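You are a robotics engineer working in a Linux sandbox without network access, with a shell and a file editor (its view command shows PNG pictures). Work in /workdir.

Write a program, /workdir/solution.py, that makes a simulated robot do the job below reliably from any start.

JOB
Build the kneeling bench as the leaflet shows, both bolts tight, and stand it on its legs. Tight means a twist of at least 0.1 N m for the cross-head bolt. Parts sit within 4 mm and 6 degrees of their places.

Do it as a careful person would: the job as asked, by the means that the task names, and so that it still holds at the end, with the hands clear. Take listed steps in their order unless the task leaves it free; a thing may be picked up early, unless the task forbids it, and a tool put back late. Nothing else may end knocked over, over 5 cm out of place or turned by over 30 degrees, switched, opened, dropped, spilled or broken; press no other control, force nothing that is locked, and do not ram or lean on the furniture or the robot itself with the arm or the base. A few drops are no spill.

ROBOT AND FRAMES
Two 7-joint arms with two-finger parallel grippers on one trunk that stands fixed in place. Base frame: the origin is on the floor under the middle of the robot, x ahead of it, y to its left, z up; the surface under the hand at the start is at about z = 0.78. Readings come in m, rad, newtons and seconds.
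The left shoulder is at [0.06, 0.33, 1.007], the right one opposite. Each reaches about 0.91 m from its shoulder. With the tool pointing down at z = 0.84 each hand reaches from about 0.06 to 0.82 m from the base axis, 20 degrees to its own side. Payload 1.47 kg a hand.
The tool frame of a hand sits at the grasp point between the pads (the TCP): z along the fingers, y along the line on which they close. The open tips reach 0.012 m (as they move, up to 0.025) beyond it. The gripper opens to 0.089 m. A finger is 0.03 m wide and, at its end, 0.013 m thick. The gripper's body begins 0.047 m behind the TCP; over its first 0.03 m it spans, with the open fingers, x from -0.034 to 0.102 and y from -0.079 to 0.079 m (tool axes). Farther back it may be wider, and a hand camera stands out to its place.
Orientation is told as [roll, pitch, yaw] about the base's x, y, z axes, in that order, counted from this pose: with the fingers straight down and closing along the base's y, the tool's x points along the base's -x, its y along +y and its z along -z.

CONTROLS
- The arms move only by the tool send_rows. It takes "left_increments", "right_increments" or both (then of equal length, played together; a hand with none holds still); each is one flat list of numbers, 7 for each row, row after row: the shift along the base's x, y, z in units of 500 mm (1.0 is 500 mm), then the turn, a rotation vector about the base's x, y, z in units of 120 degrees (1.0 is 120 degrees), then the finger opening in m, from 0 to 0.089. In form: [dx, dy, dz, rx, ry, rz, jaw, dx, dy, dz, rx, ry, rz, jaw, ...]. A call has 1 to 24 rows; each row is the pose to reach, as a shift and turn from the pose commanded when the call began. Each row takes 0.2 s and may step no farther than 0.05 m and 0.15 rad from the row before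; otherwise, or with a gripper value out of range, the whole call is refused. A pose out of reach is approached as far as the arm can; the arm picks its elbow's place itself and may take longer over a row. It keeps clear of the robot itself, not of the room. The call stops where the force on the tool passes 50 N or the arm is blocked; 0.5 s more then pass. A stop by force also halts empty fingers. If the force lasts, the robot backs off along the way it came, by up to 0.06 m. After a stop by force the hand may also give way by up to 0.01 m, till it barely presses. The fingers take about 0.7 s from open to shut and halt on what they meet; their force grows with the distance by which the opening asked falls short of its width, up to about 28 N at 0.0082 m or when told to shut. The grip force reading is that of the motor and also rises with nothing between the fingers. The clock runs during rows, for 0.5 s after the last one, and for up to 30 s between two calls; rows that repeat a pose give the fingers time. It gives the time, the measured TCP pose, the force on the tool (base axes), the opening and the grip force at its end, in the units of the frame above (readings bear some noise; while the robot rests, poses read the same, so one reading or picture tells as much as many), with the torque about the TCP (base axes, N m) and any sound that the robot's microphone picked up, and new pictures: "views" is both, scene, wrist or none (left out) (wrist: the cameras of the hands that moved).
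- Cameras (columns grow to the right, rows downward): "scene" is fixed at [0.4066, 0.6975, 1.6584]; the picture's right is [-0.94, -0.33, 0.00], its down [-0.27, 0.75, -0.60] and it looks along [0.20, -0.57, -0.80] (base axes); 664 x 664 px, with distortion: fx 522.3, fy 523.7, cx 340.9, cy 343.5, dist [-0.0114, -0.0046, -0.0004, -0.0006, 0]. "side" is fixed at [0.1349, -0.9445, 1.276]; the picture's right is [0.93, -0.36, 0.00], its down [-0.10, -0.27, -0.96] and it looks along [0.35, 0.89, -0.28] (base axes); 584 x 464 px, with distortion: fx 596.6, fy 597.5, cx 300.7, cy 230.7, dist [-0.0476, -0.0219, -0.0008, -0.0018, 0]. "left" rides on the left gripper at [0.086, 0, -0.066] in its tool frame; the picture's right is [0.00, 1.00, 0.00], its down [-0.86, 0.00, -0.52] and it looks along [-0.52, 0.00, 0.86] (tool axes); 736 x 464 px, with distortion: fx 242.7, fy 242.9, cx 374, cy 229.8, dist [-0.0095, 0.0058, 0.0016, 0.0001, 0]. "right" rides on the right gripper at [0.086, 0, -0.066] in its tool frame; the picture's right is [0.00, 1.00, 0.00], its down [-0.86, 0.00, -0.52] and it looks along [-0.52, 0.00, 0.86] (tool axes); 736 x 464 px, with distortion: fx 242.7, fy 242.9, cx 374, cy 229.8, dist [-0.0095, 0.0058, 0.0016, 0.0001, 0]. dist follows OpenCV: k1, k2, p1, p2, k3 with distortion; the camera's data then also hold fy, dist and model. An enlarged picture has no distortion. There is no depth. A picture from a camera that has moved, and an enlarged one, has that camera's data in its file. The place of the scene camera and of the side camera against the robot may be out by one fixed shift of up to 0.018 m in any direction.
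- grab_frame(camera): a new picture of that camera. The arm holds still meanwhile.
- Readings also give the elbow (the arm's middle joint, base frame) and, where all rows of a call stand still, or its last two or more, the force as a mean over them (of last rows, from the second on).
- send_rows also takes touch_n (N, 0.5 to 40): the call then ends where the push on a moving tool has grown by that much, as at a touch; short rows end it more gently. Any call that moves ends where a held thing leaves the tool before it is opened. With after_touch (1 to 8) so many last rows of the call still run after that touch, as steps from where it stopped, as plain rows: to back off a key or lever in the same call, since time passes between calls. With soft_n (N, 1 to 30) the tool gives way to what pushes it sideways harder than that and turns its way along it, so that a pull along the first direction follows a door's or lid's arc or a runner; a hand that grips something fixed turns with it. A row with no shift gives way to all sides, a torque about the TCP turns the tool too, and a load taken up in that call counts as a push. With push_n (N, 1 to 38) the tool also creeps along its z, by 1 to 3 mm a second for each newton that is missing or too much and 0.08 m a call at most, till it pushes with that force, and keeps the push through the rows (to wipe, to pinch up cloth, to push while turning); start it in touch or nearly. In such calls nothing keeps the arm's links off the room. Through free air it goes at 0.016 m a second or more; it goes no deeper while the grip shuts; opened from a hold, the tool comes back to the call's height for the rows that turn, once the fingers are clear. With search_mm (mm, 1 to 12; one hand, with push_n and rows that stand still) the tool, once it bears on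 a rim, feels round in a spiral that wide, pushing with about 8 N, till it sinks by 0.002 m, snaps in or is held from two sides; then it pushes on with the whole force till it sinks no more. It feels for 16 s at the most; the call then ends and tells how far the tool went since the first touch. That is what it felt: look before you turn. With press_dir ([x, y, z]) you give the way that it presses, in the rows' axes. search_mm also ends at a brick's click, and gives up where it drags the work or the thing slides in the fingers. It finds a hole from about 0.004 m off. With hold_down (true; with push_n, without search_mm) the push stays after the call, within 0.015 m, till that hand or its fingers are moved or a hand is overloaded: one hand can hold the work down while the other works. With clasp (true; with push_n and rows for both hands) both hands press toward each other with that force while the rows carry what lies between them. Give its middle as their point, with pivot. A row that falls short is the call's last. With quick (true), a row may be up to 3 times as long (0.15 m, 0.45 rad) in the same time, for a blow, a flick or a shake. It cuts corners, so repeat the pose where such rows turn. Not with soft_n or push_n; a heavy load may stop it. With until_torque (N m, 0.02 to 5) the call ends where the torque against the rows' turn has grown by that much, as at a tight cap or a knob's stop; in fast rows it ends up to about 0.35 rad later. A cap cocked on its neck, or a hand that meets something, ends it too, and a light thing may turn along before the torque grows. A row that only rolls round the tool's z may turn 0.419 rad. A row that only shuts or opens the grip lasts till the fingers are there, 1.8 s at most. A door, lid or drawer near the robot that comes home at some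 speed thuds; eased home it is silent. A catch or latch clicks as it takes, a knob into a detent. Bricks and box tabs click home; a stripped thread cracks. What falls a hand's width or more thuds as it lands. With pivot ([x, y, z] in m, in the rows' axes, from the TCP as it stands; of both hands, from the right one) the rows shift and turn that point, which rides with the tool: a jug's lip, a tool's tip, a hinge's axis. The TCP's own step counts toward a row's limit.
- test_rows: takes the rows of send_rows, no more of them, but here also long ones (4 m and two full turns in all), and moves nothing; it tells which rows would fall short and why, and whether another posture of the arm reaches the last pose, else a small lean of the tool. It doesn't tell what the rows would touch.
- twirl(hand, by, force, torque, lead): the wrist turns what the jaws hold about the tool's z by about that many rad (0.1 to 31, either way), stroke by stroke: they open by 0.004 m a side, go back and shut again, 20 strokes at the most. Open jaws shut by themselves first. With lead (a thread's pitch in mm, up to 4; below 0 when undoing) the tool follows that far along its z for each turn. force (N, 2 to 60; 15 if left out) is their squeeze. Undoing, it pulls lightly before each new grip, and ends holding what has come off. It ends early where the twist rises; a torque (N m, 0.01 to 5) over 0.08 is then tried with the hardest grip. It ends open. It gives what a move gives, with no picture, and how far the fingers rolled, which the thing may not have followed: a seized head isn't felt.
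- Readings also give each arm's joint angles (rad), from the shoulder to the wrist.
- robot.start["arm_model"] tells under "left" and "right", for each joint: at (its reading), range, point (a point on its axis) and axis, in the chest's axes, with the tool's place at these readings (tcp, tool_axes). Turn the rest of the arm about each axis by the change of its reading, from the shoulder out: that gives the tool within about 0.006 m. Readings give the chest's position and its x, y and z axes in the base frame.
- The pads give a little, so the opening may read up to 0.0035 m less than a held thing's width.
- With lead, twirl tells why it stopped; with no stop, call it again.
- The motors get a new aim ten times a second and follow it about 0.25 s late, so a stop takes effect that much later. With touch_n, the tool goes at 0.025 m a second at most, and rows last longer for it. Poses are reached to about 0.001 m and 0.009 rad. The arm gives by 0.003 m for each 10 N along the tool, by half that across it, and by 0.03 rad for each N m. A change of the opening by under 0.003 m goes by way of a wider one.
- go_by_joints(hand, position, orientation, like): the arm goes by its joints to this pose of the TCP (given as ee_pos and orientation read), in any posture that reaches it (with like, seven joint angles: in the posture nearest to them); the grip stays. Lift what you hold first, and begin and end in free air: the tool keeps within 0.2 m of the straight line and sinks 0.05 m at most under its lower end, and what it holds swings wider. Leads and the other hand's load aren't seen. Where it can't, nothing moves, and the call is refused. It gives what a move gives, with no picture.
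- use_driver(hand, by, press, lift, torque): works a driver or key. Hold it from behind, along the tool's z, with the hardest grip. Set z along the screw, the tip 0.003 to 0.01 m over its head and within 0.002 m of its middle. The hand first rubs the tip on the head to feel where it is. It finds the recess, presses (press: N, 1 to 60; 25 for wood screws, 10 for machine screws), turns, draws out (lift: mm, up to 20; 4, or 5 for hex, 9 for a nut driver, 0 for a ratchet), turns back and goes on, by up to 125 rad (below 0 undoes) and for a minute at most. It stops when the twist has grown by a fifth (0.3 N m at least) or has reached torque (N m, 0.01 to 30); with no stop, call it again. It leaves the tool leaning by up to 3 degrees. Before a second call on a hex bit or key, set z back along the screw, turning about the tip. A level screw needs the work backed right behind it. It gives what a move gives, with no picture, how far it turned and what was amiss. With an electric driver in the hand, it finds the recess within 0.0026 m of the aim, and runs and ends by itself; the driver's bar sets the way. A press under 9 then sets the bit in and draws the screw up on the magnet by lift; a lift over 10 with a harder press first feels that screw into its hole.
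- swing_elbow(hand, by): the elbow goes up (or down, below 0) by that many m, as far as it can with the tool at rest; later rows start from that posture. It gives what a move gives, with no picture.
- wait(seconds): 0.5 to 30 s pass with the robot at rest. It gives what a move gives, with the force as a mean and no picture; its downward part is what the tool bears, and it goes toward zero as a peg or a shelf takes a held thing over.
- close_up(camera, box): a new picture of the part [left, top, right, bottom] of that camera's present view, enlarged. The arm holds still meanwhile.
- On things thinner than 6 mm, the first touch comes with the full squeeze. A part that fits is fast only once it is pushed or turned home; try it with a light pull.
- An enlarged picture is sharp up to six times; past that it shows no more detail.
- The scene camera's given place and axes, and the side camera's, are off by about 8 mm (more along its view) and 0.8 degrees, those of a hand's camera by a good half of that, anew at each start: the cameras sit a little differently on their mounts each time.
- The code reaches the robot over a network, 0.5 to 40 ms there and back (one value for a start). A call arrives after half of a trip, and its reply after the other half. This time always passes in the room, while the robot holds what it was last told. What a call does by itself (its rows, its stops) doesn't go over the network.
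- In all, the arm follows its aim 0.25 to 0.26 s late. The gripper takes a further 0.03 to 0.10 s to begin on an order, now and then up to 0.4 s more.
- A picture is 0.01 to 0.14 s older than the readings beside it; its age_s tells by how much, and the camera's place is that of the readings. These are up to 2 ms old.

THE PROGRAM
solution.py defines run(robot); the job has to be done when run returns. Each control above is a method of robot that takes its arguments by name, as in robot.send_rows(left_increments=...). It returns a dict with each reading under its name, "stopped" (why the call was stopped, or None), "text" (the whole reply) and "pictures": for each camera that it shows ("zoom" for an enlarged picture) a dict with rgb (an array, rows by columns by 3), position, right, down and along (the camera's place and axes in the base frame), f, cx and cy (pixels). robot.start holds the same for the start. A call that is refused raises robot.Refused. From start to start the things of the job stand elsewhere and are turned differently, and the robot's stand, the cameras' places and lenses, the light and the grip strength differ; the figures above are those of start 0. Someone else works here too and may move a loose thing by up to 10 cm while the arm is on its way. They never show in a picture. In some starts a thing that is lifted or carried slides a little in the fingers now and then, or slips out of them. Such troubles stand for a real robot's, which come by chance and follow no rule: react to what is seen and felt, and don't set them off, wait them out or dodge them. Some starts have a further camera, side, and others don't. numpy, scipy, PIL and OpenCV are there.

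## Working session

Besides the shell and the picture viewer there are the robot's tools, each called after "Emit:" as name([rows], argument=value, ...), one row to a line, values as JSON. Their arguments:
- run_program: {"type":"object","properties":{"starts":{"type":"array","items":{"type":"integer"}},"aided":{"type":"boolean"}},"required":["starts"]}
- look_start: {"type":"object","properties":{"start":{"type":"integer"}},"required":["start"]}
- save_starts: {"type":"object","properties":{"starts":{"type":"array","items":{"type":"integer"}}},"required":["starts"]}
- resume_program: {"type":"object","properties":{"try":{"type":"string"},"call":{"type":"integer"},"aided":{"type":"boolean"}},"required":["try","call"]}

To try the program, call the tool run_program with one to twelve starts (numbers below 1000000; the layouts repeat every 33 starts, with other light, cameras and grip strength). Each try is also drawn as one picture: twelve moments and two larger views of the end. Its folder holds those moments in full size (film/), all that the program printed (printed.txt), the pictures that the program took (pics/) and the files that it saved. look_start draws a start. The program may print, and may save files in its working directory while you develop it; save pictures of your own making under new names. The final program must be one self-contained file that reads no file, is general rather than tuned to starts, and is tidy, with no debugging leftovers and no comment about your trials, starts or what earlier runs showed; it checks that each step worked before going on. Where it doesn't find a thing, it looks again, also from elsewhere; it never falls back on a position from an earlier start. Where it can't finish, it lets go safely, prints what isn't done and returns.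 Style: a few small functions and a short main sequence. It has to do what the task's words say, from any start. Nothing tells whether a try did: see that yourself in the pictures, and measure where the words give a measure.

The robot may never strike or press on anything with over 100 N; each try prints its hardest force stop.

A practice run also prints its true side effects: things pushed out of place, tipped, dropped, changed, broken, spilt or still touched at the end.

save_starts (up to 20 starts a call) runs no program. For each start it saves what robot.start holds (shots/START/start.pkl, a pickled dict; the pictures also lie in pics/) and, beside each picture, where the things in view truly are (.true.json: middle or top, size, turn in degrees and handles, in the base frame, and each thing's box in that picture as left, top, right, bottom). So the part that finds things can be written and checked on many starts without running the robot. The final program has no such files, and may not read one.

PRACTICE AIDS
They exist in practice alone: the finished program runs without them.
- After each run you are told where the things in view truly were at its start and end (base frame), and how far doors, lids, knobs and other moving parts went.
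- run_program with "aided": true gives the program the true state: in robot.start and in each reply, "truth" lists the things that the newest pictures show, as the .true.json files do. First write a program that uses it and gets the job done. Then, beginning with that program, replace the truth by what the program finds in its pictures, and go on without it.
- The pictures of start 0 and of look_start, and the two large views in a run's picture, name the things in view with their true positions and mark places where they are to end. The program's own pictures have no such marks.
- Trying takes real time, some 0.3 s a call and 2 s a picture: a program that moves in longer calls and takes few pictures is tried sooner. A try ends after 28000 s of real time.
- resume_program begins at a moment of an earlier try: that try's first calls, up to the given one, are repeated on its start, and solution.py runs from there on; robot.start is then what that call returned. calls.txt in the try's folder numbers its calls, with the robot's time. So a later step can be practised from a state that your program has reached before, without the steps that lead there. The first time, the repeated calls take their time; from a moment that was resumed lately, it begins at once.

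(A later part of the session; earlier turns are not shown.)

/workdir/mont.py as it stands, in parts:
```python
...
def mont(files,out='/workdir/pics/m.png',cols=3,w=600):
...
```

Emit:
run_program(starts=[2,3,6,10], aided=true)

```text
start 2: the program ran to its end; ended at 520 s after 303 calls; force stops 0; side effects: none; picture: runs/027_start2/film.png
truly, at the start (base frame, m): bench seat middle [0.325, 0.024, 0.79], turned -91.0 degrees; bench leg middle [0.51, 0.112, 0.881], turned -84.0 degrees; bench leg middle [0.517, 0.042, 0.881], turned 96.0 degrees; locking bar middle [0.542, 0.278, 0.789], turned -1.0 degrees; cross-head bolt middle [0.568, 0.203, 0.799], turned -15.0 degrees; cross-head bolt middle [0.636, -0.011, 0.799], turned -46.0 degrees; electric cross screwdriver middle [0.364, 0.414, 0.939], turned -23.0 degrees; cross screwdriver middle [0.442, 0.383, 0.881], turned -22.0 degrees; way bar (green end pushed in: it drives in; red: o middle [0.362, 0.41, 0.888], slid to 0.005 (shut -0.005, open 0.005); leg holder middle [0.516, 0.052, 0.795], turned -84.0 degrees; electric cross screwdriver shaft middle [0.364, 0.415, 0.835], turned to 0.0 degrees (shut 0.0, open 360.0); tool block middle [0.403, 0.399, 0.815], turned -22.0 degrees
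truly, at the end (base frame, m): bench seat middle [0.323, 0.024, 0.941], turned -82.0 degrees; bench leg middle [0.333, -0.136, 0.857], turned -82.0 degrees; bench leg middle [0.288, 0.181, 0.857], turned -82.0 degrees; locking bar middle [0.318, 0.023, 0.913], turned 98.0 degrees; cross-head bolt middle [0.307, 0.108, 0.919], turned -124.0 degrees; cross-head bolt middle [0.331, -0.061, 0.919], turned 169.0 degrees; leg holder middle [0.516, 0.052, 0.795], turned -84.0 degrees; electric cross screwdriver middle [0.363, 0.419, 0.939], turned -24.0 degrees; flaxseed eye pillow middle [0.526, -0.425, 0.792]; way bar (green end pushed in: it drives in; red: o middle [0.361, 0.413, 0.889], slid to 0.005 (shut -0.005, open 0.005); cross screwdriver middle [0.441, 0.384, 0.881], turned -23.0 degrees
truly, parts that move: way bar (green end pushed in: it drives in; red: o slides from -5 (shut) to 5 (open) mm: 5 at the start, 5 to 5 on the way, 5 at the end; electric cross screwdriver shaft turns from 0 (shut) to 360 (open) degrees: 0 at the start, -6380.8 to 0 on the way, -6380.7 at the end; left prop table drawer slides from 0 (shut) to 705 (open) mm: 0 at the start, 0 to 0 on the way, 0 at the end; right prop table drawer slides from 0 (shut) to 705 (open) mm: 0 at the start, 0 to 0 on the way, 0 at the end
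slid electric driver [0.001 0.    0.003] 1
FAIL Trouble('the left arm stopped: out of reach') ['stand_up', 'g', 'roll_bench', 'move', 'follow']
sim 520 real 906

start 3: the program ran to its end; ended at 399 s after 247 calls; force stops 0; side effects: kb tools power is still touched; picture: runs/027_start3/film.png
truly, at the start (base frame, m): bench seat middle [0.392, 0.019, 0.79], turned 92.0 degrees; bench leg middle [0.587, 0.192, 0.881], turned -93.0 degrees; bench leg middle [0.584, 0.122, 0.881], turned 87.0 degrees; locking bar middle [0.615, 0.284, 0.789], turned -2.0 degrees; cross-head bolt middle [0.72, 0.086, 0.799], turned 125.0 degrees; cross-head bolt middle [0.722, 0.387, 0.799], turned 30.0 degrees; electric cross screwdriver middle [0.432, 0.449, 0.939], turned -20.0 degrees; way bar (green end pushed in: it drives in; red: o middle [0.43, 0.445, 0.888], slid to 0.005 (shut -0.005, open 0.005); cross screwdriver middle [0.51, 0.421, 0.881], turned -20.0 degrees; electric cross screwdriver shaft middle [0.432, 0.45, 0.835], turned to 0.0 degrees (shut 0.0, open 360.0); tool block middle [0.472, 0.435, 0.815], turned -20.0 degrees
truly, at the end (base frame, m): bench seat middle [0.39, 0.021, 0.79], turned 92.0 degrees; bench leg middle [0.385, 0.181, 0.875], turned -88.0 degrees; bench leg middle [0.395, -0.139, 0.875], turned -88.0 degrees; locking bar middle [0.389, 0.022, 0.819], turned 92.0 degrees; cross-head bolt middle [0.392, -0.064, 0.818], turned 56.0 degrees; cross-head bolt middle [0.387, 0.106, 0.818], turned 31.0 degrees; electric cross screwdriver middle [0.395, -0.065, 1.003], turned -88.0 degrees; way bar (green end pushed in: it drives in; red: o middle [0.391, -0.065, 0.952], slid to 0.005 (shut -0.005, open 0.005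); electric cross screwdriver shaft middle [0.396, -0.065, 0.899], turned to -1835.2 degrees (shut 0.0, open 360.0); leg holder middle [0.584, 0.132, 0.795], turned -93.0 degrees
truly, parts that move: way bar (green end pushed in: it drives in; red: o slides from -5 (shut) to 5 (open) mm: 5 at the start, 5 to 5 on the way, 5 at the end; electric cross screwdriver shaft turns from 0 (shut) to 360 (open) degrees: 0 at the start, -1835.2 to 0 on the way, -1835.2 at the end; left prop table drawer slides from 0 (shut) to 705 (open) mm: 0 at the start, 0 to 0 on the way, 0 at the end; right prop table drawer slides from 0 (shut) to 705 (open) mm: 0 at the start, 0 to 0 on the way, 0 at the end
FAIL Trouble('the left arm stopped: out of reach') ['tighten', 'g', 'drive', 'shift', 'move', 'follow']
sim 399 real 670

start 6: the program ran to its end; ended at 536 s after 323 calls; force stops 0; side effects: none; picture: runs/027_start6/film.png
truly, at the start (base frame, m): bench seat middle [0.366, 0.062, 0.79], turned -93.0 degrees; bench leg middle [0.576, 0.197, 0.881], turned -85.0 degrees; bench leg middle [0.582, 0.127, 0.881], turned 95.0 degrees; locking bar middle [0.634, 0.339, 0.789], turned 1.0 degrees; cross-head bolt middle [0.508, 0.0, 0.799], turned 33.0 degrees; cross-head bolt middle [0.651, 0.294, 0.799], turned 29.0 degrees; electric cross screwdriver middle [0.36, 0.415, 0.939], turned 1.0 degrees; cross screwdriver middle [0.443, 0.417, 0.881], turned 1.0 degrees; way bar (green end pushed in: it drives in; red: o middle [0.36, 0.411, 0.888], slid to 0.005 (shut -0.005, open 0.005); electric cross screwdriver shaft middle [0.359, 0.416, 0.835], turned to 0.0 degrees (shut 0.0, open 360.0); tool block middle [0.402, 0.417, 0.815], turned 1.0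 degrees; leg holder middle [0.581, 0.137, 0.795], turned -85.0 degrees
truly, at the end (base frame, m): bench seat middle [0.363, 0.063, 0.941], turned -93.0 degrees; bench leg middle [0.361, 0.223, 0.857], turned -93.0 degrees; bench leg middle [0.341, -0.096, 0.857], turned -93.0 degrees; locking bar middle [0.359, 0.063, 0.913], turned 86.0 degrees; cross-head bolt middle [0.355, -0.022, 0.919], turned 160.0 degrees; electric cross screwdriver middle [0.362, 0.415, 0.939], turned 1.0 degrees; way bar (green end pushed in: it drives in; red: o middle [0.361, 0.41, 0.888], slid to 0.005 (shut -0.005, open 0.005); cross screwdriver middle [0.442, 0.417, 0.881], turned 1.0 degrees; electric cross screwdriver shaft middle [0.359, 0.415, 0.835], turned to -7718.5 degrees (shut 0.0, open 360.0); tool block middle [0.401, 0.417, 0.815], turned 1.0 degrees
truly, parts that move: way bar (green end pushed in: it drives in; red: o slides from -5 (shut) to 5 (open) mm: 5 at the start, 5 to 5 on the way, 5 at the end; electric cross screwdriver shaft turns from 0 (shut) to 360 (open) degrees: 0 at the start, -7718.5 to 0.1 on the way, -7718.5 at the end; left prop table drawer slides from 0 (shut) to 705 (open) mm: 0 at the start, 0 to 0 on the way, 0 at the end
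slid electric driver [-0.     0.001  0.004] 0
sim 536 real 913

start 10: the program ran to its end; ended at 268 s after 183 calls; force stops 0; side effects: kb bar is still touched; picture: runs/027_start10/film.png
truly, at the start (base frame, m): bench seat middle [0.465, 0.086, 0.79], turned -91.0 degrees; bench leg middle [0.675, 0.19, 0.881], turned -90.0 degrees; bench leg middle [0.675, 0.12, 0.881], turned 90.0 degrees; locking bar middle [0.759, 0.284, 0.789], turned -6.0 degrees; cross-head bolt middle [0.775, 0.159, 0.799], turned 146.0 degrees; cross-head bolt middle [0.645, -0.001, 0.799], turned 135.0 degrees; electric cross screwdriver middle [0.508, 0.44, 0.939], turned 22.0 degrees; way bar (green end pushed in: it drives in; red: o middle [0.51, 0.435, 0.888], slid to 0.005 (shut -0.005, open 0.005); cross screwdriver middle [0.585, 0.473, 0.881], turned 22.0 degrees; tool block middle [0.547, 0.457, 0.815], turned 22.0 degrees; leg holder middle [0.675, 0.13, 0.795], turned -90.0 degrees; flaxseed eye pillow middle [0.676, -0.375, 0.792]
truly, at the end (base frame, m): bench seat middle [0.465, 0.089, 0.79], turned -91.0 degrees; bench leg middle [0.469, 0.249, 0.875], turned -91.0 degrees; bench leg middle [0.462, -0.069, 0.876], turned -91.0 degrees; locking bar middle [0.462, -0.088, 0.823], turned 89.0 degrees; cross-head bolt middle [0.775, 0.159, 0.799], turned 146.0 degrees; cross-head bolt middle [0.645, -0.001, 0.799], turned 135.0 degrees; flaxseed eye pillow middle [0.676, -0.375, 0.792]; electric cross screwdriver middle [0.508, 0.44, 0.939], turned 22.0 degrees; way bar (green end pushed in: it drives in; red: o middle [0.51, 0.435, 0.888], slid to 0.005 (shut -0.005, open 0.005); cross screwdriver middle [0.585, 0.473, 0.881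], turned 22.0 degrees; leg holder middle [0.675, 0.13, 0.795], turned -90.0 degrees; electric cross screwdriver shaft middle [0.508, 0.44, 0.835], turned to 0.0 degrees (shut 0.0, open 360.0); tool block middle [0.547, 0.457, 0.815], turned 22.0 degrees
truly, parts that move: way bar (green end pushed in: it drives in; red: o slides from -5 (shut) to 5 (open) mm: 5 at the start, 5 to 5 on the way, 5 at the end; electric cross screwdriver shaft turns from 0 (shut) to 360 (open) degrees: 0 at the start, 0 to 0 on the way, 0 at the end; left prop table drawer slides from 0 (shut) to 705 (open) mm: 0 at the start, 0 to 0 on the way, 0 at the end
slid locking bar [-0.    -0.    -0.005] 2
FAIL Trouble('the locking bar jams') ['fit_bar', 'start_bar', 'thread_bar', 'slide_bar']
sim 268 real 433
```

View /workdir/runs/027_start6/film.png

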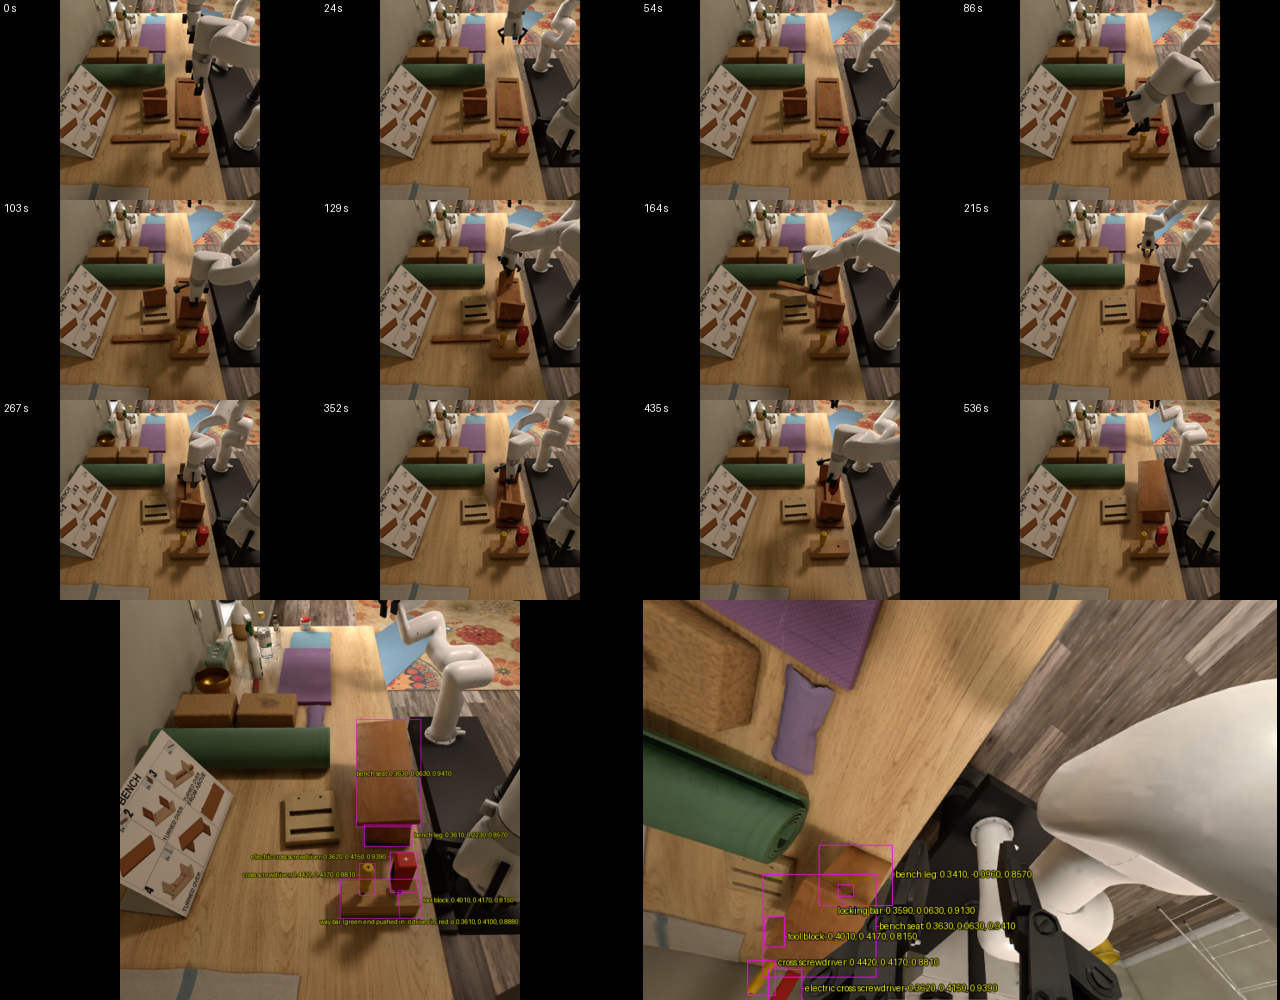

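```bash
cd /workdir; cut -c1-200 runs/027_start6/log.txt | sed -n 4,200p
```

```text
 50  90.6 sight leg err [0. 0. 0.] yaw 95.0/-85.0 tilt 0.0/0
 52  95.3      l {'touch_n': 6} [0.5767, 0.1963, 0.9377] F [-0.2, 0.0, -0.5] M [0.02, -0.01, 0.0] jaw 0.0396
 54  97.4 close_on left leg [0.5758 0.1975 0.9358] lean 0.00 roll 0.3 q7 0.3 jaw 0.018
 57  99.1 held leg err [ 0.3 -0.2  0.4] yaw 95.2/-85.0 tilt 0.1/0 jaw 0.018
 60 103.1 held leg err [ 0.3  0.6 -0.6] yaw 86.2/-94.0 tilt 0.0/0 jaw 0.018
 61 103.1 seat err [-0.3 -0.   0. ] yaw 86.5/-93.0 tilt 0.0/0
 64 106.8      l {'touch_n': 3.5} [0.3749, 0.2219, 0.9349] F [-0.2, 0.9, -0.6] M [0.16, 0.04, 0.06] jaw 0.018
 65 107.7      l {'touch_n': 5.25} [0.3753, 0.2217, 0.9298] F [-0.4, 0.9, 0.9] M [0.03, 0.12, 0.02] jaw 0.018
 65 107.7 insert left [0.3753 0.2217 0.9298] lean 0.00 roll 0.3 q7 0.3 jaw 0.018
 67 110.5 let_go left seat [0.3747 0.2228 1.0037] lean 0.00 roll 0.3 q7 0.3 jaw 0.0392
 68 110.5 confirm leg err [ 0.5 -0.3  0. ] yaw 86.5/-93.0 tilt 0.0/0
 70 113.9 sight leg err [0. 0. 0.] yaw -85.0/95.0 tilt 0.0/0
 72 118.7      l {'touch_n': 6} [0.5809, 0.1269, 0.9372] F [-0.4, 0.9, -0.7] M [-0.03, -0.01, -0.02] jaw 0.0398
 75 121.2 close_on left leg [0.5829 0.1263 0.9366] lean 0.00 roll 0.5 q7 0.4 jaw 0.0181
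 78 123.0 held leg err [0.6 0.2 0.4] yaw -85.0/95.0 tilt 0.2/0 jaw 0.0181
 82 130.7 held leg err [ 0.5  0.1 -0.8] yaw 86.2/-94.0 tilt 0.2/0 jaw 0.0181
 83 130.7 seat err [-0.3 -0.   0. ] yaw 86.5/-93.0 tilt 0.0/0
 86 134.3      l {'touch_n': 3.5} [0.3546, -0.0974, 0.9364] F [1.1, 0.3, -1.3] M [0.01, -0.09, -0.02] jaw 0.0181
 87 135.3      l {'touch_n': 5.25} [0.3544, -0.0982, 0.9307] F [2.3, 0.6, 1.4] M [0.11, -0.04, -0.06] jaw 0.0181
 87 135.3 insert left [ 0.3544 -0.0982  0.9307] lean 0.00 roll -2.2 q7 -2.2 jaw 0.0181
 89 137.9 let_go left seat [ 0.3551 -0.0985  1.0043] lean 0.00 roll -2.2 q7 -2.2 jaw 0.0399
 90 137.9 confirm leg err [-0.2  0.3  0. ] yaw 86.5/-93.0 tilt 0.0/0
 93 148.4 sight locking bar err [0. 0. 0.] yaw 1.0/1.0 tilt 0.0/0
 96 153.2      l {'touch_n': 6} [0.5588, 0.3366, 0.813] F [-0.2, -0.9, 0.2] M [-0.03, -0.02, 0.0] jaw 0.0515
 99 156.1 close_on left locking bar [0.5583 0.3367 0.8096] lean 0.20 roll 0.0 q7 -0.1 jaw 0.036
101 157.8 held locking bar err [0.5 0.3 0.1] yaw 1.3/1.0 tilt 0.2/0 jaw 0.036
104 167.3 held locking bar err [ 0.1 -0.3  0.5] yaw -27.5/-27.0 tilt 0.1/0 jaw 0.036
105 167.3 seat err [-0.3 -0.   0. ] yaw 86.5/-93.0 tilt 0.0/0
106 169.7      l {'touch_n': 3} [0.2525, 0.0992, 0.8295] F [0.8, -0.2, 0.3] M [0.03, 0.03, 0.03] jaw 0.036 stopped in row 8 (left hand): touch; the commanded pose now 
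108 172.2 let_go left [0.2525 0.0998 0.8906] lean 0.19 roll 0.3 q7 0.3 jaw 0.0518
112 186.8 sight locking bar err [1.7 0.8 0. ] yaw -27.6/-28.0 tilt 0.0/0
114 190.9      r {'touch_n': 6} [0.227, 0.114, 0.8329] F [-0.9, 0.0, -0.1] M [0.02, 0.03, -0.02] jaw 0.052
116 193.1 close_on right locking bar [0.2271 0.1127 0.83  ] lean 0.18 roll 1.3 q7 -1.1 jaw 0.0361
118 194.6 held locking bar err [-0.8  0.6  0.8] yaw -28.0/-28.0 tilt 0.1/0 jaw 0.0361
122 211.7 held locking bar err [-0.   0.3 -0. ] yaw 86.6/87.0 tilt 0.3/0 jaw 0.0361
123 211.7 seat err [-0.3 -0.   0. ] yaw 86.5/-93.0 tilt 0.0/0
126 215.2      r {'touch_n': 2.5} [0.3387, -0.3874, 0.84] F [0.0, 0.8, -1.2] M [-0.11, -0.01, -0.01] jaw 0.0361
127 216.1      r {'touch_n': 3.75} [0.3396, -0.3775, 0.8401] F [-0.3, -0.2, -1.0] M [-0.12, 0.02, -0.02] jaw 0.0361
127 216.1 insert right [ 0.3396 -0.3775  0.8401] lean 0.19 roll -1.3 q7 1.3 jaw 0.0361
128 221.5      r {'touch_n': 3} [0.3473, -0.2651, 0.8397] F [-1.0, 0.2, -1.0] M [-0.16, -0.01, 0.13] jaw 0.0361
129 225.8      r {'touch_n': 3} [0.3509, -0.1789, 0.8405] F [0.7, 0.0, -1.1] M [-0.11, 0.03, 0.03] jaw 0.0361
131 228.5 let_go right seat [ 0.3502 -0.179   0.9003] lean 0.18 roll -2.0 q7 1.9 jaw 0.0514
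134 238.2 sight locking bar err [-0.7  1.7  0.2] yaw 86.5/86.0 tilt 2.9/3
137 243.1      r {'touch_n': 6} [0.3612, -0.0224, 0.8355] F [-0.2, 0.3, -0.6] M [0.02, 0.01, 0.01] jaw 0.0514
139 244.8 close_on right locking bar [ 0.36   -0.0212  0.8346] lean 0.05 roll 0.7 q7 -0.7 jaw 0.036
140 244.8 held locking bar err [0.  1.7 0.2] yaw 86.6/87.0 tilt 2.9/3 jaw 0.036
143 251.2      r {'touch_n': 3} [0.3657, 0.0753, 0.8399] F [1.3, 0.4, -0.7] M [0.06, 0.01, 0.07] jaw 0.036
146 254.4      r {'touch_n': 2.5} [0.3672, 0.0894, 0.8384] F [0.3, 0.3, -1.4] M [0.06, 0.03, -0.01] jaw 0.036
147 255.4      r {'touch_n': 3.75} [0.3675, 0.097, 0.8383] F [0.3, 0.8, 1.4] M [0.02, -0.04, 0.05] jaw 0.036
147 255.4 insert right [0.3675 0.097  0.8383] lean 0.00 roll 0.6 q7 -0.6 jaw 0.036
148 256.1      r {'touch_n': 3} [0.3674, 0.0968, 0.839] F [-0.2, 0.3, -1.5] M [0.05, -0.01, -0.03] jaw 0.036
150 258.7 let_go right seat [0.3682 0.0977 0.8983] lean 0.00 roll 0.6 q7 -0.6 jaw 0.0522
153 262.7 bar err [0.6 0.5 0. ] yaw 86.5/86.0 tilt 0.0/0
155 267.0 sight locking bar err [0.6 0.5 0. ] yaw 86.5/86.0 tilt 0.0/0
156 270.5      r {'touch_n': 6} [0.3619, 0.0289, 0.8406] F [0.5, -0.2, -0.1] M [-0.04, -0.04, -0.01] jaw 0.0522
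159 273.3 close_on right locking bar [0.3634 0.0274 0.8377] lean 0.01 roll 0.6 q7 -0.6 jaw 0.0362
160 273.3 held locking bar err [-0.3  0.5  0. ] yaw 86.3/86.0 tilt 0.4/0 jaw 0.0362
165 278.5 let_go right seat [0.3645 0.0428 0.8979] lean 0.00 roll 0.6 q7 -0.6 jaw 0.0524
168 282.6 bar err [0.7 1.  0. ] yaw 86.5/87.0 tilt 0.0/0
172 296.3 sight bolt err [0.  0.  0.5] yaw 0.0/29.0 tilt 0.0/0
175 300.9      l {'touch_n': 6} [0.6506, 0.2939, 0.8381] F [1.2, 0.8, 0.3] M [0.01, 0.03, 0.01] jaw 0.0238
178 303.2 close_on left bolt [0.6516 0.2939 0.836 ] lean 0.00 roll 0.1 q7 -0.1 jaw 0.0108
181 305.0 held bolt err [0.3 0.1 0. ] yaw -0.4/29.0 tilt 0.2/1 jaw 0.0108
184 310.0 held bolt err [-0.3 -0.8  0.6] yaw -3.2/26.0 tilt 0.4/1 jaw 0.0108
185 310.0 seat err [-0.3 -0.   0. ] yaw 86.5/-93.0 tilt 0.0/0
187 312.7      l {'touch_n': 2.5} [0.3711, 0.1468, 0.8758] F [-0.2, -0.4, 0.5] M [-0.07, 0.01, -0.02] jaw 0.0108
188 314.8      l {'touch_n': 3.75} [0.3715, 0.1466, 0.8552] F [-0.4, -0.8, 0.2] M [-0.04, 0.04, 0.04] jaw 0.0108 stopped in row 7 (left hand): touch; the commanded pose now 
188 314.8 insert left [0.3715 0.1466 0.8552] lean 0.00 roll 0.5 q7 0.6 jaw 0.0108
190 317.3 let_go left seat [0.371  0.1455 0.906 ] lean 0.00 roll 0.5 q7 0.6 jaw 0.0243
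192 317.3 confirm bolt err [-0.1 -0.2  0. ] yaw -3.5/23.0 tilt 0.0/0
197 330.0 sight bolt err [0.  0.  0.5] yaw 75.0/33.0 tilt 0.0/0
199 333.8      r {'touch_n': 6} [0.5066, 0.0002, 0.837] F [-0.9, 0.2, 0.6] M [0.05, 0.02, 0.01] jaw 0.0246
201 335.7 close_on right bolt [0.5083 0.0005 0.8364] lean 0.00 roll 0.7 q7 -0.8 jaw 0.0107
204 337.4 held bolt err [0.5 0.2 0.5] yaw 75.4/33.0 tilt 0.2/1 jaw 0.0107
207 341.7 held bolt err [-0.1 -0.9  0.5] yaw -3.4/-45.0 tilt 0.2/1 jaw 0.0107
208 341.7 seat err [-0.3 -0.   0. ] yaw 86.5/-93.0 tilt 0.0/0
210 343.9      r {'touch_n': 2.5} [0.3614, -0.0221, 0.8842] F [0.0, -0.8, -0.6] M [0.01, 0.0, -0.01] jaw 0.0107 stopped in row 4 (right hand): touch; the commanded pose now
214 347.5      r {'touch_n': 2.5} [0.36, -0.0222, 0.8842] F [0.2, 0.3, 0.0] M [0.03, 0.0, -0.02] jaw 0.0107 stopped in row 4 (right hand): touch; the commanded pose now
216 349.6      r {'touch_n': 2.5} [0.3601, -0.0222, 0.884] F [-0.6, 0.2, -0.1] M [0.0, 0.01, 0.01] jaw 0.0107 stopped in row 4 (right hand): touch; the commanded pose now
220 353.1      r {'touch_n': 2.5} [0.3612, -0.0222, 0.8841] F [0.5, 0.0, 0.1] M [0.01, -0.03, 0.01] jaw 0.0107 stopped in row 4 (right hand): touch; the commanded pose now
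223 356.2      r {'touch_n': 2.5} [0.3615, -0.0231, 0.8785] F [0.5, -0.1, -0.9] M [0.02, -0.03, 0.02] jaw 0.0107
224 358.3      r {'touch_n': 3.75} [0.3609, -0.0237, 0.8551] F [1.3, 0.5, 0.2] M [0.06, -0.03, -0.05] jaw 0.0107 stopped in row 7 (right hand): touch; the commanded pose now
224 358.3 insert right [ 0.3609 -0.0237  0.8551] lean 0.00 roll -0.9 q7 0.8 jaw 0.0107
226 360.8 let_go right seat [ 0.3612 -0.0234  0.9054] lean 0.01 roll -0.9 q7 0.9 jaw 0.0235
228 360.8 confirm bolt err [-0.6  0.2  0. ] yaw -3.5/-45.0 tilt 0.0/0
232 369.6 sight electric driver err [0. 0. 0.] yaw 1.0/1.0 tilt 0.0/0
235 375.2      l {'touch_n': 6} [0.3599, 0.4146, 0.9757] F [-0.2, 0.2, -0.8] M [-0.04, 0.01, 0.0] jaw 0.0655
237 377.6 close_on left electric driver [0.3601 0.4146 0.9725] lean 0.01 roll -0.3 q7 0.2 jaw 0.042
240 380.3 held electric driver err [-0.2 -0.5  0.3] yaw 0.7/1.0 tilt 0.4/1 jaw 0.042
244 391.8 held electric driver err [0.6 0.4 0.5] yaw -93.2/-93.0 tilt 0.2/1 jaw 0.042
245 391.8 seat err [-0.3  1.   0. ] yaw 86.5/-93.0 tilt 0.0/0
248 395.7      l {'touch_n': 3} [0.3605, -0.0219, 1.0221] F [1.0, -0.8, -2.8] M [-0.1, -0.02, -0.03] jaw 0.042 stopped in row 5 (left hand): touch; the commanded pose now 
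249 397.9      l {'push_n': 11} [0.3612, -0.0222, 1.0202] F [-0.79, 0.67, 6.38] M [0.13, 0.21, 0.0] jaw 0.042
250 400.0      l {'push_n': 11} [0.3611, -0.0216, 1.0182] F [-0.87, 0.6, 6.58] M [0.07, 0.19, 0.06] jaw 0.042
251 402.1      l {'push_n': 11} [0.3612, -0.0218, 1.0162] F [-0.81, 0.52, 6.72] M [0.04, 0.16, 0.05] jaw 0.042
252 404.3      l {'push_n': 11} [0.3612, -0.0226, 1.0156] F [-0.13, 0.1, 7.58] M [-0.1, -0.09, 0.04] jaw 0.042
253 406.4      l {'push_n': 11} [0.3612, -0.0225, 1.0148] F [0.15, -0.71, 7.67] M [-0.45, -0.87, 0.01] jaw 0.042
254 408.5      l {'push_n': 11} [0.3613, -0.0226, 1.0138] F [0.46, -1.11, 7.86] M [-0.26, 0.03, 0.01] jaw 0.042
255 410.6      l {'push_n': 11} [0.3613, -0.0227, 1.0127] F [0.28, -1.29, 7.83] M [-0.39, -0.11, 0.06] jaw 0.042
256 412.8      l {'push_n': 11} [0.3612, -0.0225, 1.0121] F [0.3, -0.96, 7.7] M [0.06, -0.07, 0.18] jaw 0.042
257 414.9      l {'push_n': 11} [0.3611, -0.0226, 1.0123] F [0.1, -1.12, 7.37] M [-0.35, -0.01, 0.01] jaw 0.042
260 416.6 held electric driver err [ 0.2 -1.  -3.5] yaw -93.2/-93.0 tilt 0.3/0 jaw 0.042
260 416.6 SLID [-0.0002  0.001   0.0035] {'name': 'electric cross screwdriver', 'centre': [0.361, -0.021, 1.006], 'size': [0.042, 0.042, 0.134], 'yaw': -93.0, 'tilt': 0, 'foot_top_z': [0.939, 1.074]}
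261 416.6 tight? [0.361, -0.023, 0.813] [0.793, 0.832] 13.0
261 416.6 drive left bolt [ 0.3614 -0.0216  1.036 ] lean 0.01 roll -0.8 q7 -0.7 jaw 0.042
264 420.2 held electric driver err [-0.7 -0.1 -0.9] yaw -34.0/-34.0 tilt 0.3/1 jaw 0.042
265 420.2 seat err [-0.3  1.   0. ] yaw 86.5/-93.0 tilt 0.0/0
268 424.2      l {'touch_n': 3} [0.3715, 0.1471, 1.0172] F [-0.3, -1.6, -3.6] M [-0.15, -0.12, 0.02] jaw 0.042 stopped in row 5 (left hand): touch; the commanded pose now 
269 426.3      l {'push_n': 11} [0.3719, 0.1467, 1.0155] F [-0.61, 0.03, 6.66] M [-0.03, 0.13, 0.01] jaw 0.042
270 428.4      l {'push_n': 11} [0.3717, 0.1466, 1.0135] F [-0.84, -0.08, 6.8] M [-0.01, 0.14, 0.04] jaw 0.042
271 430.6      l {'push_n': 11} [0.3718, 0.1468, 1.0114] F [-0.89, -0.11, 6.78] M [0.0, 0.16, 0.0] jaw 0.042
272 432.7      l {'push_n': 11} [0.3721, 0.1461, 1.0111] F [-0.28, 0.13, 7.34] M [-0.3, -0.43, -0.01] jaw 0.042
275 434.4 held electric driver err [ 0.2 -0.3 -1.2] yaw -33.5/-33.0 tilt 0.2/1 jaw 0.042
276 434.4 tight? [0.371, 0.146, 0.812] [0.793, 0.832] -7.0
276 434.4 drive left bolt [0.3705 0.1479 1.0358] lean 0.00 roll -0.1 q7 0.1 jaw 0.042
280 443.2 held electric driver err [ 0.5 -0.3 -1.5] yaw 0.5/1.0 tilt 0.1/1 jaw 0.042
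283 446.9      l {'touch_n': 3.5} [0.3605, 0.4151, 1.0254] F [1.2, 0.2, -2.5] M [-0.03, -0.16, -0.03] jaw 0.042
284 450.2      l {'touch_n': 5.25} [0.361, 0.4149, 0.9677] F [0.0, 0.2, -2.6] M [0.06, -0.17, -0.02] jaw 0.042
284 450.2 insert left [0.361  0.4149 0.9677] lean 0.00 roll -0.3 q7 0.3 jaw 0.042
286 452.9 let_go left [0.3601 0.4138 1.0437] lean 0.00 roll -0.3 q7 0.3 jaw 0.0658
291 463.7 bench err [-0.3  1.   0. ] yaw 86.5/-93.0 tilt 0.0/0
294 469.3      r {'touch_n': 6} [0.3662, 0.062, 0.8312] F [0.5, 0.6, 0.1] M [0.0, 0.03, 0.04] jaw 0.0576
297 472.0 close_on right seat [0.3659 0.0621 0.8278] lean 0.00 roll 0.6 q7 -0.8 jaw 0.0359
301 480.5      r {'touch_n': 6} [0.4078, 0.0602, 0.8589] F [0.5, -0.4, -9.6] M [0.15, 0.05, -0.06] jaw 0.0359 stopped in row 5 (right hand): touch; the commanded pose now
304 486.8 roll_bench
310 505.1 bench err [ 3.3 -0.9 -0.4] yaw 86.5/-93.0 tilt 95.9/96
312 510.0      r {'touch_n': 6} [0.4376, 0.0596, 0.9099] F [-0.3, -0.5, 0.0] M [0.02, -0.01, 0.01] jaw 0.0418
314 511.9 close_on right seat [0.4368 0.0586 0.9088] lean 0.11 roll 0.7 q7 0.1 jaw 0.02
318 521.3      r {'touch_n': 6} [0.3196, 0.0658, 0.9502] F [-0.3, 0.3, -10.3] M [-0.02, 0.35, -0.02] jaw 0.02 stopped in row 5 (right hand): touch; the commanded pose now
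321 527.1 roll_bench
323 536.1 END
```

```bash
cd /workdir; for s in 2 3 10; do echo == $s; grep -v "^ *[0-9]* *[0-9.]* \(sight\|seat\|close_on\|let_go\|confirm\)" runs/027_start$s/log.txt | grep -v "touch_n': 6" | cut -c1-170 | grep -B22 "FAIL" | tail -$([ $s = 2 ] && echo 6 || echo 14); done; grep -n "push_n\|tight" runs/027_start2/log.txt | cut -c1-150
```

```text
== 2
273 456.6 bench err [ 0.4 -0.2  0. ] yaw 89.3/-91.0 tilt 0.0/0
285 479.3 roll_bench
291 497.4 bench err [ 3.5 -0.2 -0.4] yaw 97.9/-82.0 tilt 95.9/96
303 519.9      l {} [0.2193, 0.009, 1.0119] F [-0.6, 0.1, -0.2] M [0.01, 0.0, 0.0] jaw 0.0417 left hand out of reach, approached as far as the arm can: row 5 (row 5: the 
303 519.9 roll_bench
303 519.9 FAIL File "/workdir/core.py", line 990, in run
== 3
210 347.7 held bolt err [-0.3  0.4 -0.3] yaw 1.6/142.0 tilt 0.2/1 jaw 0.0108
214 350.7      l {'touch_n': 2.5} [0.3915, -0.0665, 0.8863] F [-0.6, 0.3, 0.8] M [0.0, 0.02, 0.0] jaw 0.0108 stopped in row 5 (left hand): touch; the commanded pose now 
216 352.8      l {'touch_n': 2.5} [0.3909, -0.0666, 0.886] F [0.7, -0.6, -0.9] M [-0.04, 0.0, 0.0] jaw 0.0108 stopped in row 4 (left hand): touch; the commanded pose now 
219 355.9      l {'touch_n': 2.5} [0.3922, -0.0655, 0.8799] F [0.5, 0.4, -0.6] M [0.02, -0.01, 0.0] jaw 0.0108
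220 358.1      l {'touch_n': 3.75} [0.3925, -0.0649, 0.8574] F [-0.8, 1.2, 0.1] M [0.03, 0.02, 0.04] jaw 0.0108 stopped in row 7 (left hand): touch; the commanded pose no
220 358.1 insert left [ 0.3925 -0.0649  0.8574] lean 0.15 roll 1.0 q7 1.1 jaw 0.0108
235 376.4 held electric driver err [ 0.5 -0.3 -0.1] yaw -19.7/-20.0 tilt 0.3/0 jaw 0.042
239 387.5 held electric driver err [-0.5 -0.5  0.2] yaw -88.1/-88.0 tilt 0.2/1 jaw 0.042
243 391.3      l {'touch_n': 3} [0.3951, -0.0655, 1.0245] F [0.1, 0.6, -2.8] M [-0.02, 0.04, 0.02] jaw 0.042 stopped in row 4 (left hand): touch; the commanded pose now 
244 393.4      l {'push_n': 11} [0.3941, -0.0675, 1.0243] F [-1.37, 0.01, 6.48] M [-0.16, 0.33, -0.01] jaw 0.042
245 395.5      l {'push_n': 11} [0.3962, -0.0662, 1.0147] F [-0.38, -1.4, 3.86] M [-0.29, -0.38, 0.06] jaw 0.042
246 397.6      l {'push_n': 11} [0.3959, -0.0673, 1.0145] F [0.26, -1.03, 7.48] M [-0.17, -0.01, 0.07] jaw 0.042
247 399.3 drive left bolt [ 0.3947 -0.0647  1.0362] lean 0.00 roll -0.7 q7 -0.7 jaw 0.042
247 399.3 FAIL  "/workdir/core.py", line 990, in run
== 10
150 230.7      r {'touch_n': 2.5} [0.4563, -0.3687, 0.8491] F [0.6, 0.4, -1.4] M [-0.09, 0.02, -0.02] jaw 0.0361 stopped in row 4 (right hand): touch; the commanded pose 
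154 234.2      r {'touch_n': 2.5} [0.4574, -0.3692, 0.8473] F [0.4, -0.3, -1.3] M [-0.07, -0.02, 0.03] jaw 0.0361 stopped in row 4 (right hand): touch; the commanded pose
157 237.3      r {'touch_n': 2.5} [0.453, -0.3694, 0.8468] F [0.2, -0.4, -0.9] M [-0.12, -0.02, 0.0] jaw 0.0361 stopped in row 4 (right hand): touch; the commanded pose n
161 241.0      r {'touch_n': 2.5} [0.4573, -0.3692, 0.8459] F [-0.2, 0.0, -1.2] M [-0.09, -0.01, -0.01] jaw 0.0361 stopped in row 5 (right hand): touch; the commanded pos
165 244.5      r {'touch_n': 2.5} [0.4513, -0.3693, 0.8444] F [0.0, -0.5, -1.3] M [-0.15, -0.01, -0.06] jaw 0.0361 stopped in row 4 (right hand): touch; the commanded pos
169 248.2      r {'touch_n': 2.5} [0.4576, -0.3688, 0.8487] F [0.4, -1.2, -2.0] M [-0.13, 0.0, 0.02] jaw 0.0361 stopped in row 5 (right hand): touch; the commanded pose n
173 251.9      r {'touch_n': 2.5} [0.4537, -0.368, 0.8489] F [-0.5, -0.7, -0.6] M [-0.14, 0.02, -0.01] jaw 0.0361 stopped in row 5 (right hand): touch; the commanded pose
176 255.0      r {'touch_n': 2.5} [0.4552, -0.3683, 0.8432] F [0.1, -0.9, 0.5] M [-0.1, 0.01, -0.02] jaw 0.0361 stopped in row 5 (right hand): touch; the commanded pose n
180 258.9      r {'touch_n': 2.5} [0.4561, -0.3639, 0.8527] F [0.4, 0.4, 0.0] M [-0.14, -0.01, -0.03] jaw 0.0361
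181 259.8      r {'touch_n': 3.75} [0.4565, -0.3539, 0.8531] F [0.6, -0.6, 0.5] M [-0.04, 0.02, 0.01] jaw 0.0361
181 259.8 insert right [ 0.4565 -0.3539  0.8531] lean 0.18 roll -1.4 q7 1.3 jaw 0.0361
182 265.1      r {'touch_n': 3} [0.4581, -0.2419, 0.8534] F [1.0, 0.3, -1.4] M [-0.14, 0.01, 0.01] jaw 0.0361
183 268.1      r {'touch_n': 3} [0.4604, -0.1926, 0.8528] F [-1.3, 1.0, -2.7] M [-0.04, 0.0, 0.07] jaw 0.0361 stopped in row 12 (right hand): touch; the commanded pose no
183 268.1 FAIL Traceback (most recent call last):
92:232 397.7      l {'push_n': 11} [0.3242, -0.0624, 1.0206] F [-1.15, 1.97, 6.27] M [0.47, 0.22, -0.01] jaw 0.0421
93:233 399.8      l {'push_n': 11} [0.3238, -0.0617, 1.0184] F [-1.33, 2.24, 6.87] M [0.33, 0.21, 0.01] jaw 0.0421
94:234 402.0      l {'push_n': 11} [0.3241, -0.0618, 1.0156] F [-1.16, 2.13, 6.73] M [0.26, 0.16, 0.12] jaw 0.0421
95:235 404.1      l {'push_n': 11} [0.3246, -0.0629, 1.0157] F [-0.49, 0.57, 7.27] M [-0.1, 0.13, 0.01] jaw 0.0421
97:239 405.8 tight? [0.324, -0.061, 0.813] [0.793, 0.832] 18.0
102:247 414.9      l {'push_n': 11} [0.3271, 0.1084, 1.0191] F [0.51, 1.24, 5.46] M [-0.02, -0.32, 0.02] jaw 0.0421
103:248 417.1      l {'push_n': 11} [0.3267, 0.1082, 1.0174] F [1.57, -0.12, 6.69] M [0.04, -0.32, -0.01] jaw 0.0421
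104:249 419.2      l {'push_n': 11} [0.3267, 0.1083, 1.0154] F [1.5, 0.01, 6.71] M [0.02, -0.31, 0.05] jaw 0.0421
105:250 421.3      l {'push_n': 11} [0.3272, 0.1078, 1.014] F [1.34, -0.09, 7.43] M [0.04, -0.03, 0.02] jaw 0.0421
106:251 423.4      l {'push_n': 11} [0.3263, 0.1078, 1.0134] F [0.85, -0.45, 7.29] M [-0.16, -0.3, 0.07] jaw 0.0421
107:252 425.6      l {'push_n': 11} [0.327, 0.1074, 1.0134] F [1.02, -0.9, 7.7] M [-0.15, -0.26, 0.04] jaw 0.0421
110:256 427.3 tight? [0.326, 0.109, 0.812] [0.793, 0.832] -48.0
```

```bash
cd /workdir; tail -4 runs/027_start3/calls.txt | cut -c1-400; tail -3 runs/027_start2/calls.txt | cut -c1-400; ls runs/027_start3/ runs/027_start3/rec | tr '\n' ' '; du -sh runs/027_start6
```

```text
244 393.4 s send_rows
245 395.5 s send_rows
246 397.6 s send_rows
247 399.3 s send_rows
301 514.5 s send_rows
302 516.9 s send_rows
303 519.9 s send_rows
runs/027_start3/: calls.txt film film.png log.txt pics printed.txt rec solution.py  runs/027_start3/rec: 001_find_seat_.pkl 002_cal_.pkl 003_cal_.pkl 004_survey_.pkl 005_sight_leg.pkl 006_held_leg.pkl 007_held_leg.pkl 008_seat_seat.pkl 009_confirm_leg.pkl 010_sight_leg.pkl 011_held_leg.pkl 012_held_leg.pkl 013_seat_seat.pkl 014_confirm_leg.pkl 015_sight_bar.pkl 016_held_bar.pkl 017_held_bar.pkl 018_seat_seat.pkl 019_sight_bar.pkl 020_held_bar.pkl 021_held_bar.pkl 022_seat_seat.pkl 023_sight_bar.pkl 024_held_bar.pkl 025_bar_bar.pkl 026_sight_bar.pkl 027_held_bar.pkl 028_bar_bar.pkl 029_sight_bolt.pkl 030_held_bolt.pkl 031_held_bolt.pkl 032_seat_seat.pkl 033_confirm_bolt.pkl 034_sight_bolt.pkl 035_held_bolt.pkl 036_held_bolt.pkl 037_seat_seat.pkl 038_confirm_bolt.pkl 039_sight_driver.pkl 040_held_driver.pkl 041_held_driver.pkl 042_seat_seat.pkl 79M	runs/027_start6
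```

```bash
cd /workdir; grep "^303" runs/027_start2/log.txt | cut -c1-500; grep -n "^28[0-9]\|^29\|^30" runs/027_start2/log.txt | cut -c1-220 | head -14; python - <<'E'
import glob,mont
fs=sorted(glob.glob('runs/027_start2/film/*'))
print(fs[-4:])
mont.mont(fs[-3:],cols=3,w=500)
E
```

```text
303 519.9      l {} [0.2193, 0.009, 1.0119] F [-0.6, 0.1, -0.2] M [0.01, 0.0, 0.0] jaw 0.0417 left hand out of reach, approached as far as the arm can: row 5 (row 5: the arm would meet the robot's body; short by 0.016 m and 0.0 rad)
303 519.9 roll_bench
303 519.9 FAIL File "/workdir/core.py", line 990, in run
121:282 473.1      r {'touch_n': 6} [0.3669, 0.0307, 0.8595] F [0.3, -0.8, -10.6] M [0.01, 0.05, 0.02] jaw 0.0357 stopped in row 5 (right hand): touch; the commanded pose now
122:285 479.3 roll_bench
123:291 497.4 bench err [ 3.5 -0.2 -0.4] yaw 97.9/-82.0 tilt 95.9/96
124:294 503.0      l {'touch_n': 6} [0.3961, 0.035, 0.911] F [-0.5, -0.4, -0.5] M [-0.02, -0.01, -0.01] jaw 0.0416
125:296 504.9 close_on left seat [0.3958 0.0342 0.9087] lean 0.10 roll -0.7 q7 -0.6 jaw 0.0198
126:300 513.4      l {'touch_n': 6} [0.2799, 0.0172, 0.9502] F [0.1, -0.9, -9.4] M [-0.17, 0.32, 0.02] jaw 0.0198 stopped in row 4 (left hand): touch; the commanded pose now 
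127:303 519.9      l {} [0.2193, 0.009, 1.0119] F [-0.6, 0.1, -0.2] M [0.01, 0.0, 0.0] jaw 0.0417 left hand out of reach, approached as far as the arm can: row 5 (row 5: the arm would meet the robot's body; short by 0.01
128:303 519.9 roll_bench
129:303 519.9 FAIL File "/workdir/core.py", line 990, in run
['runs/027_start2/film/08_283s.png', 'runs/027_start2/film/09_358s.png', 'runs/027_start2/film/10_442s.png', 'runs/027_start2/film/11_520s.png']
```

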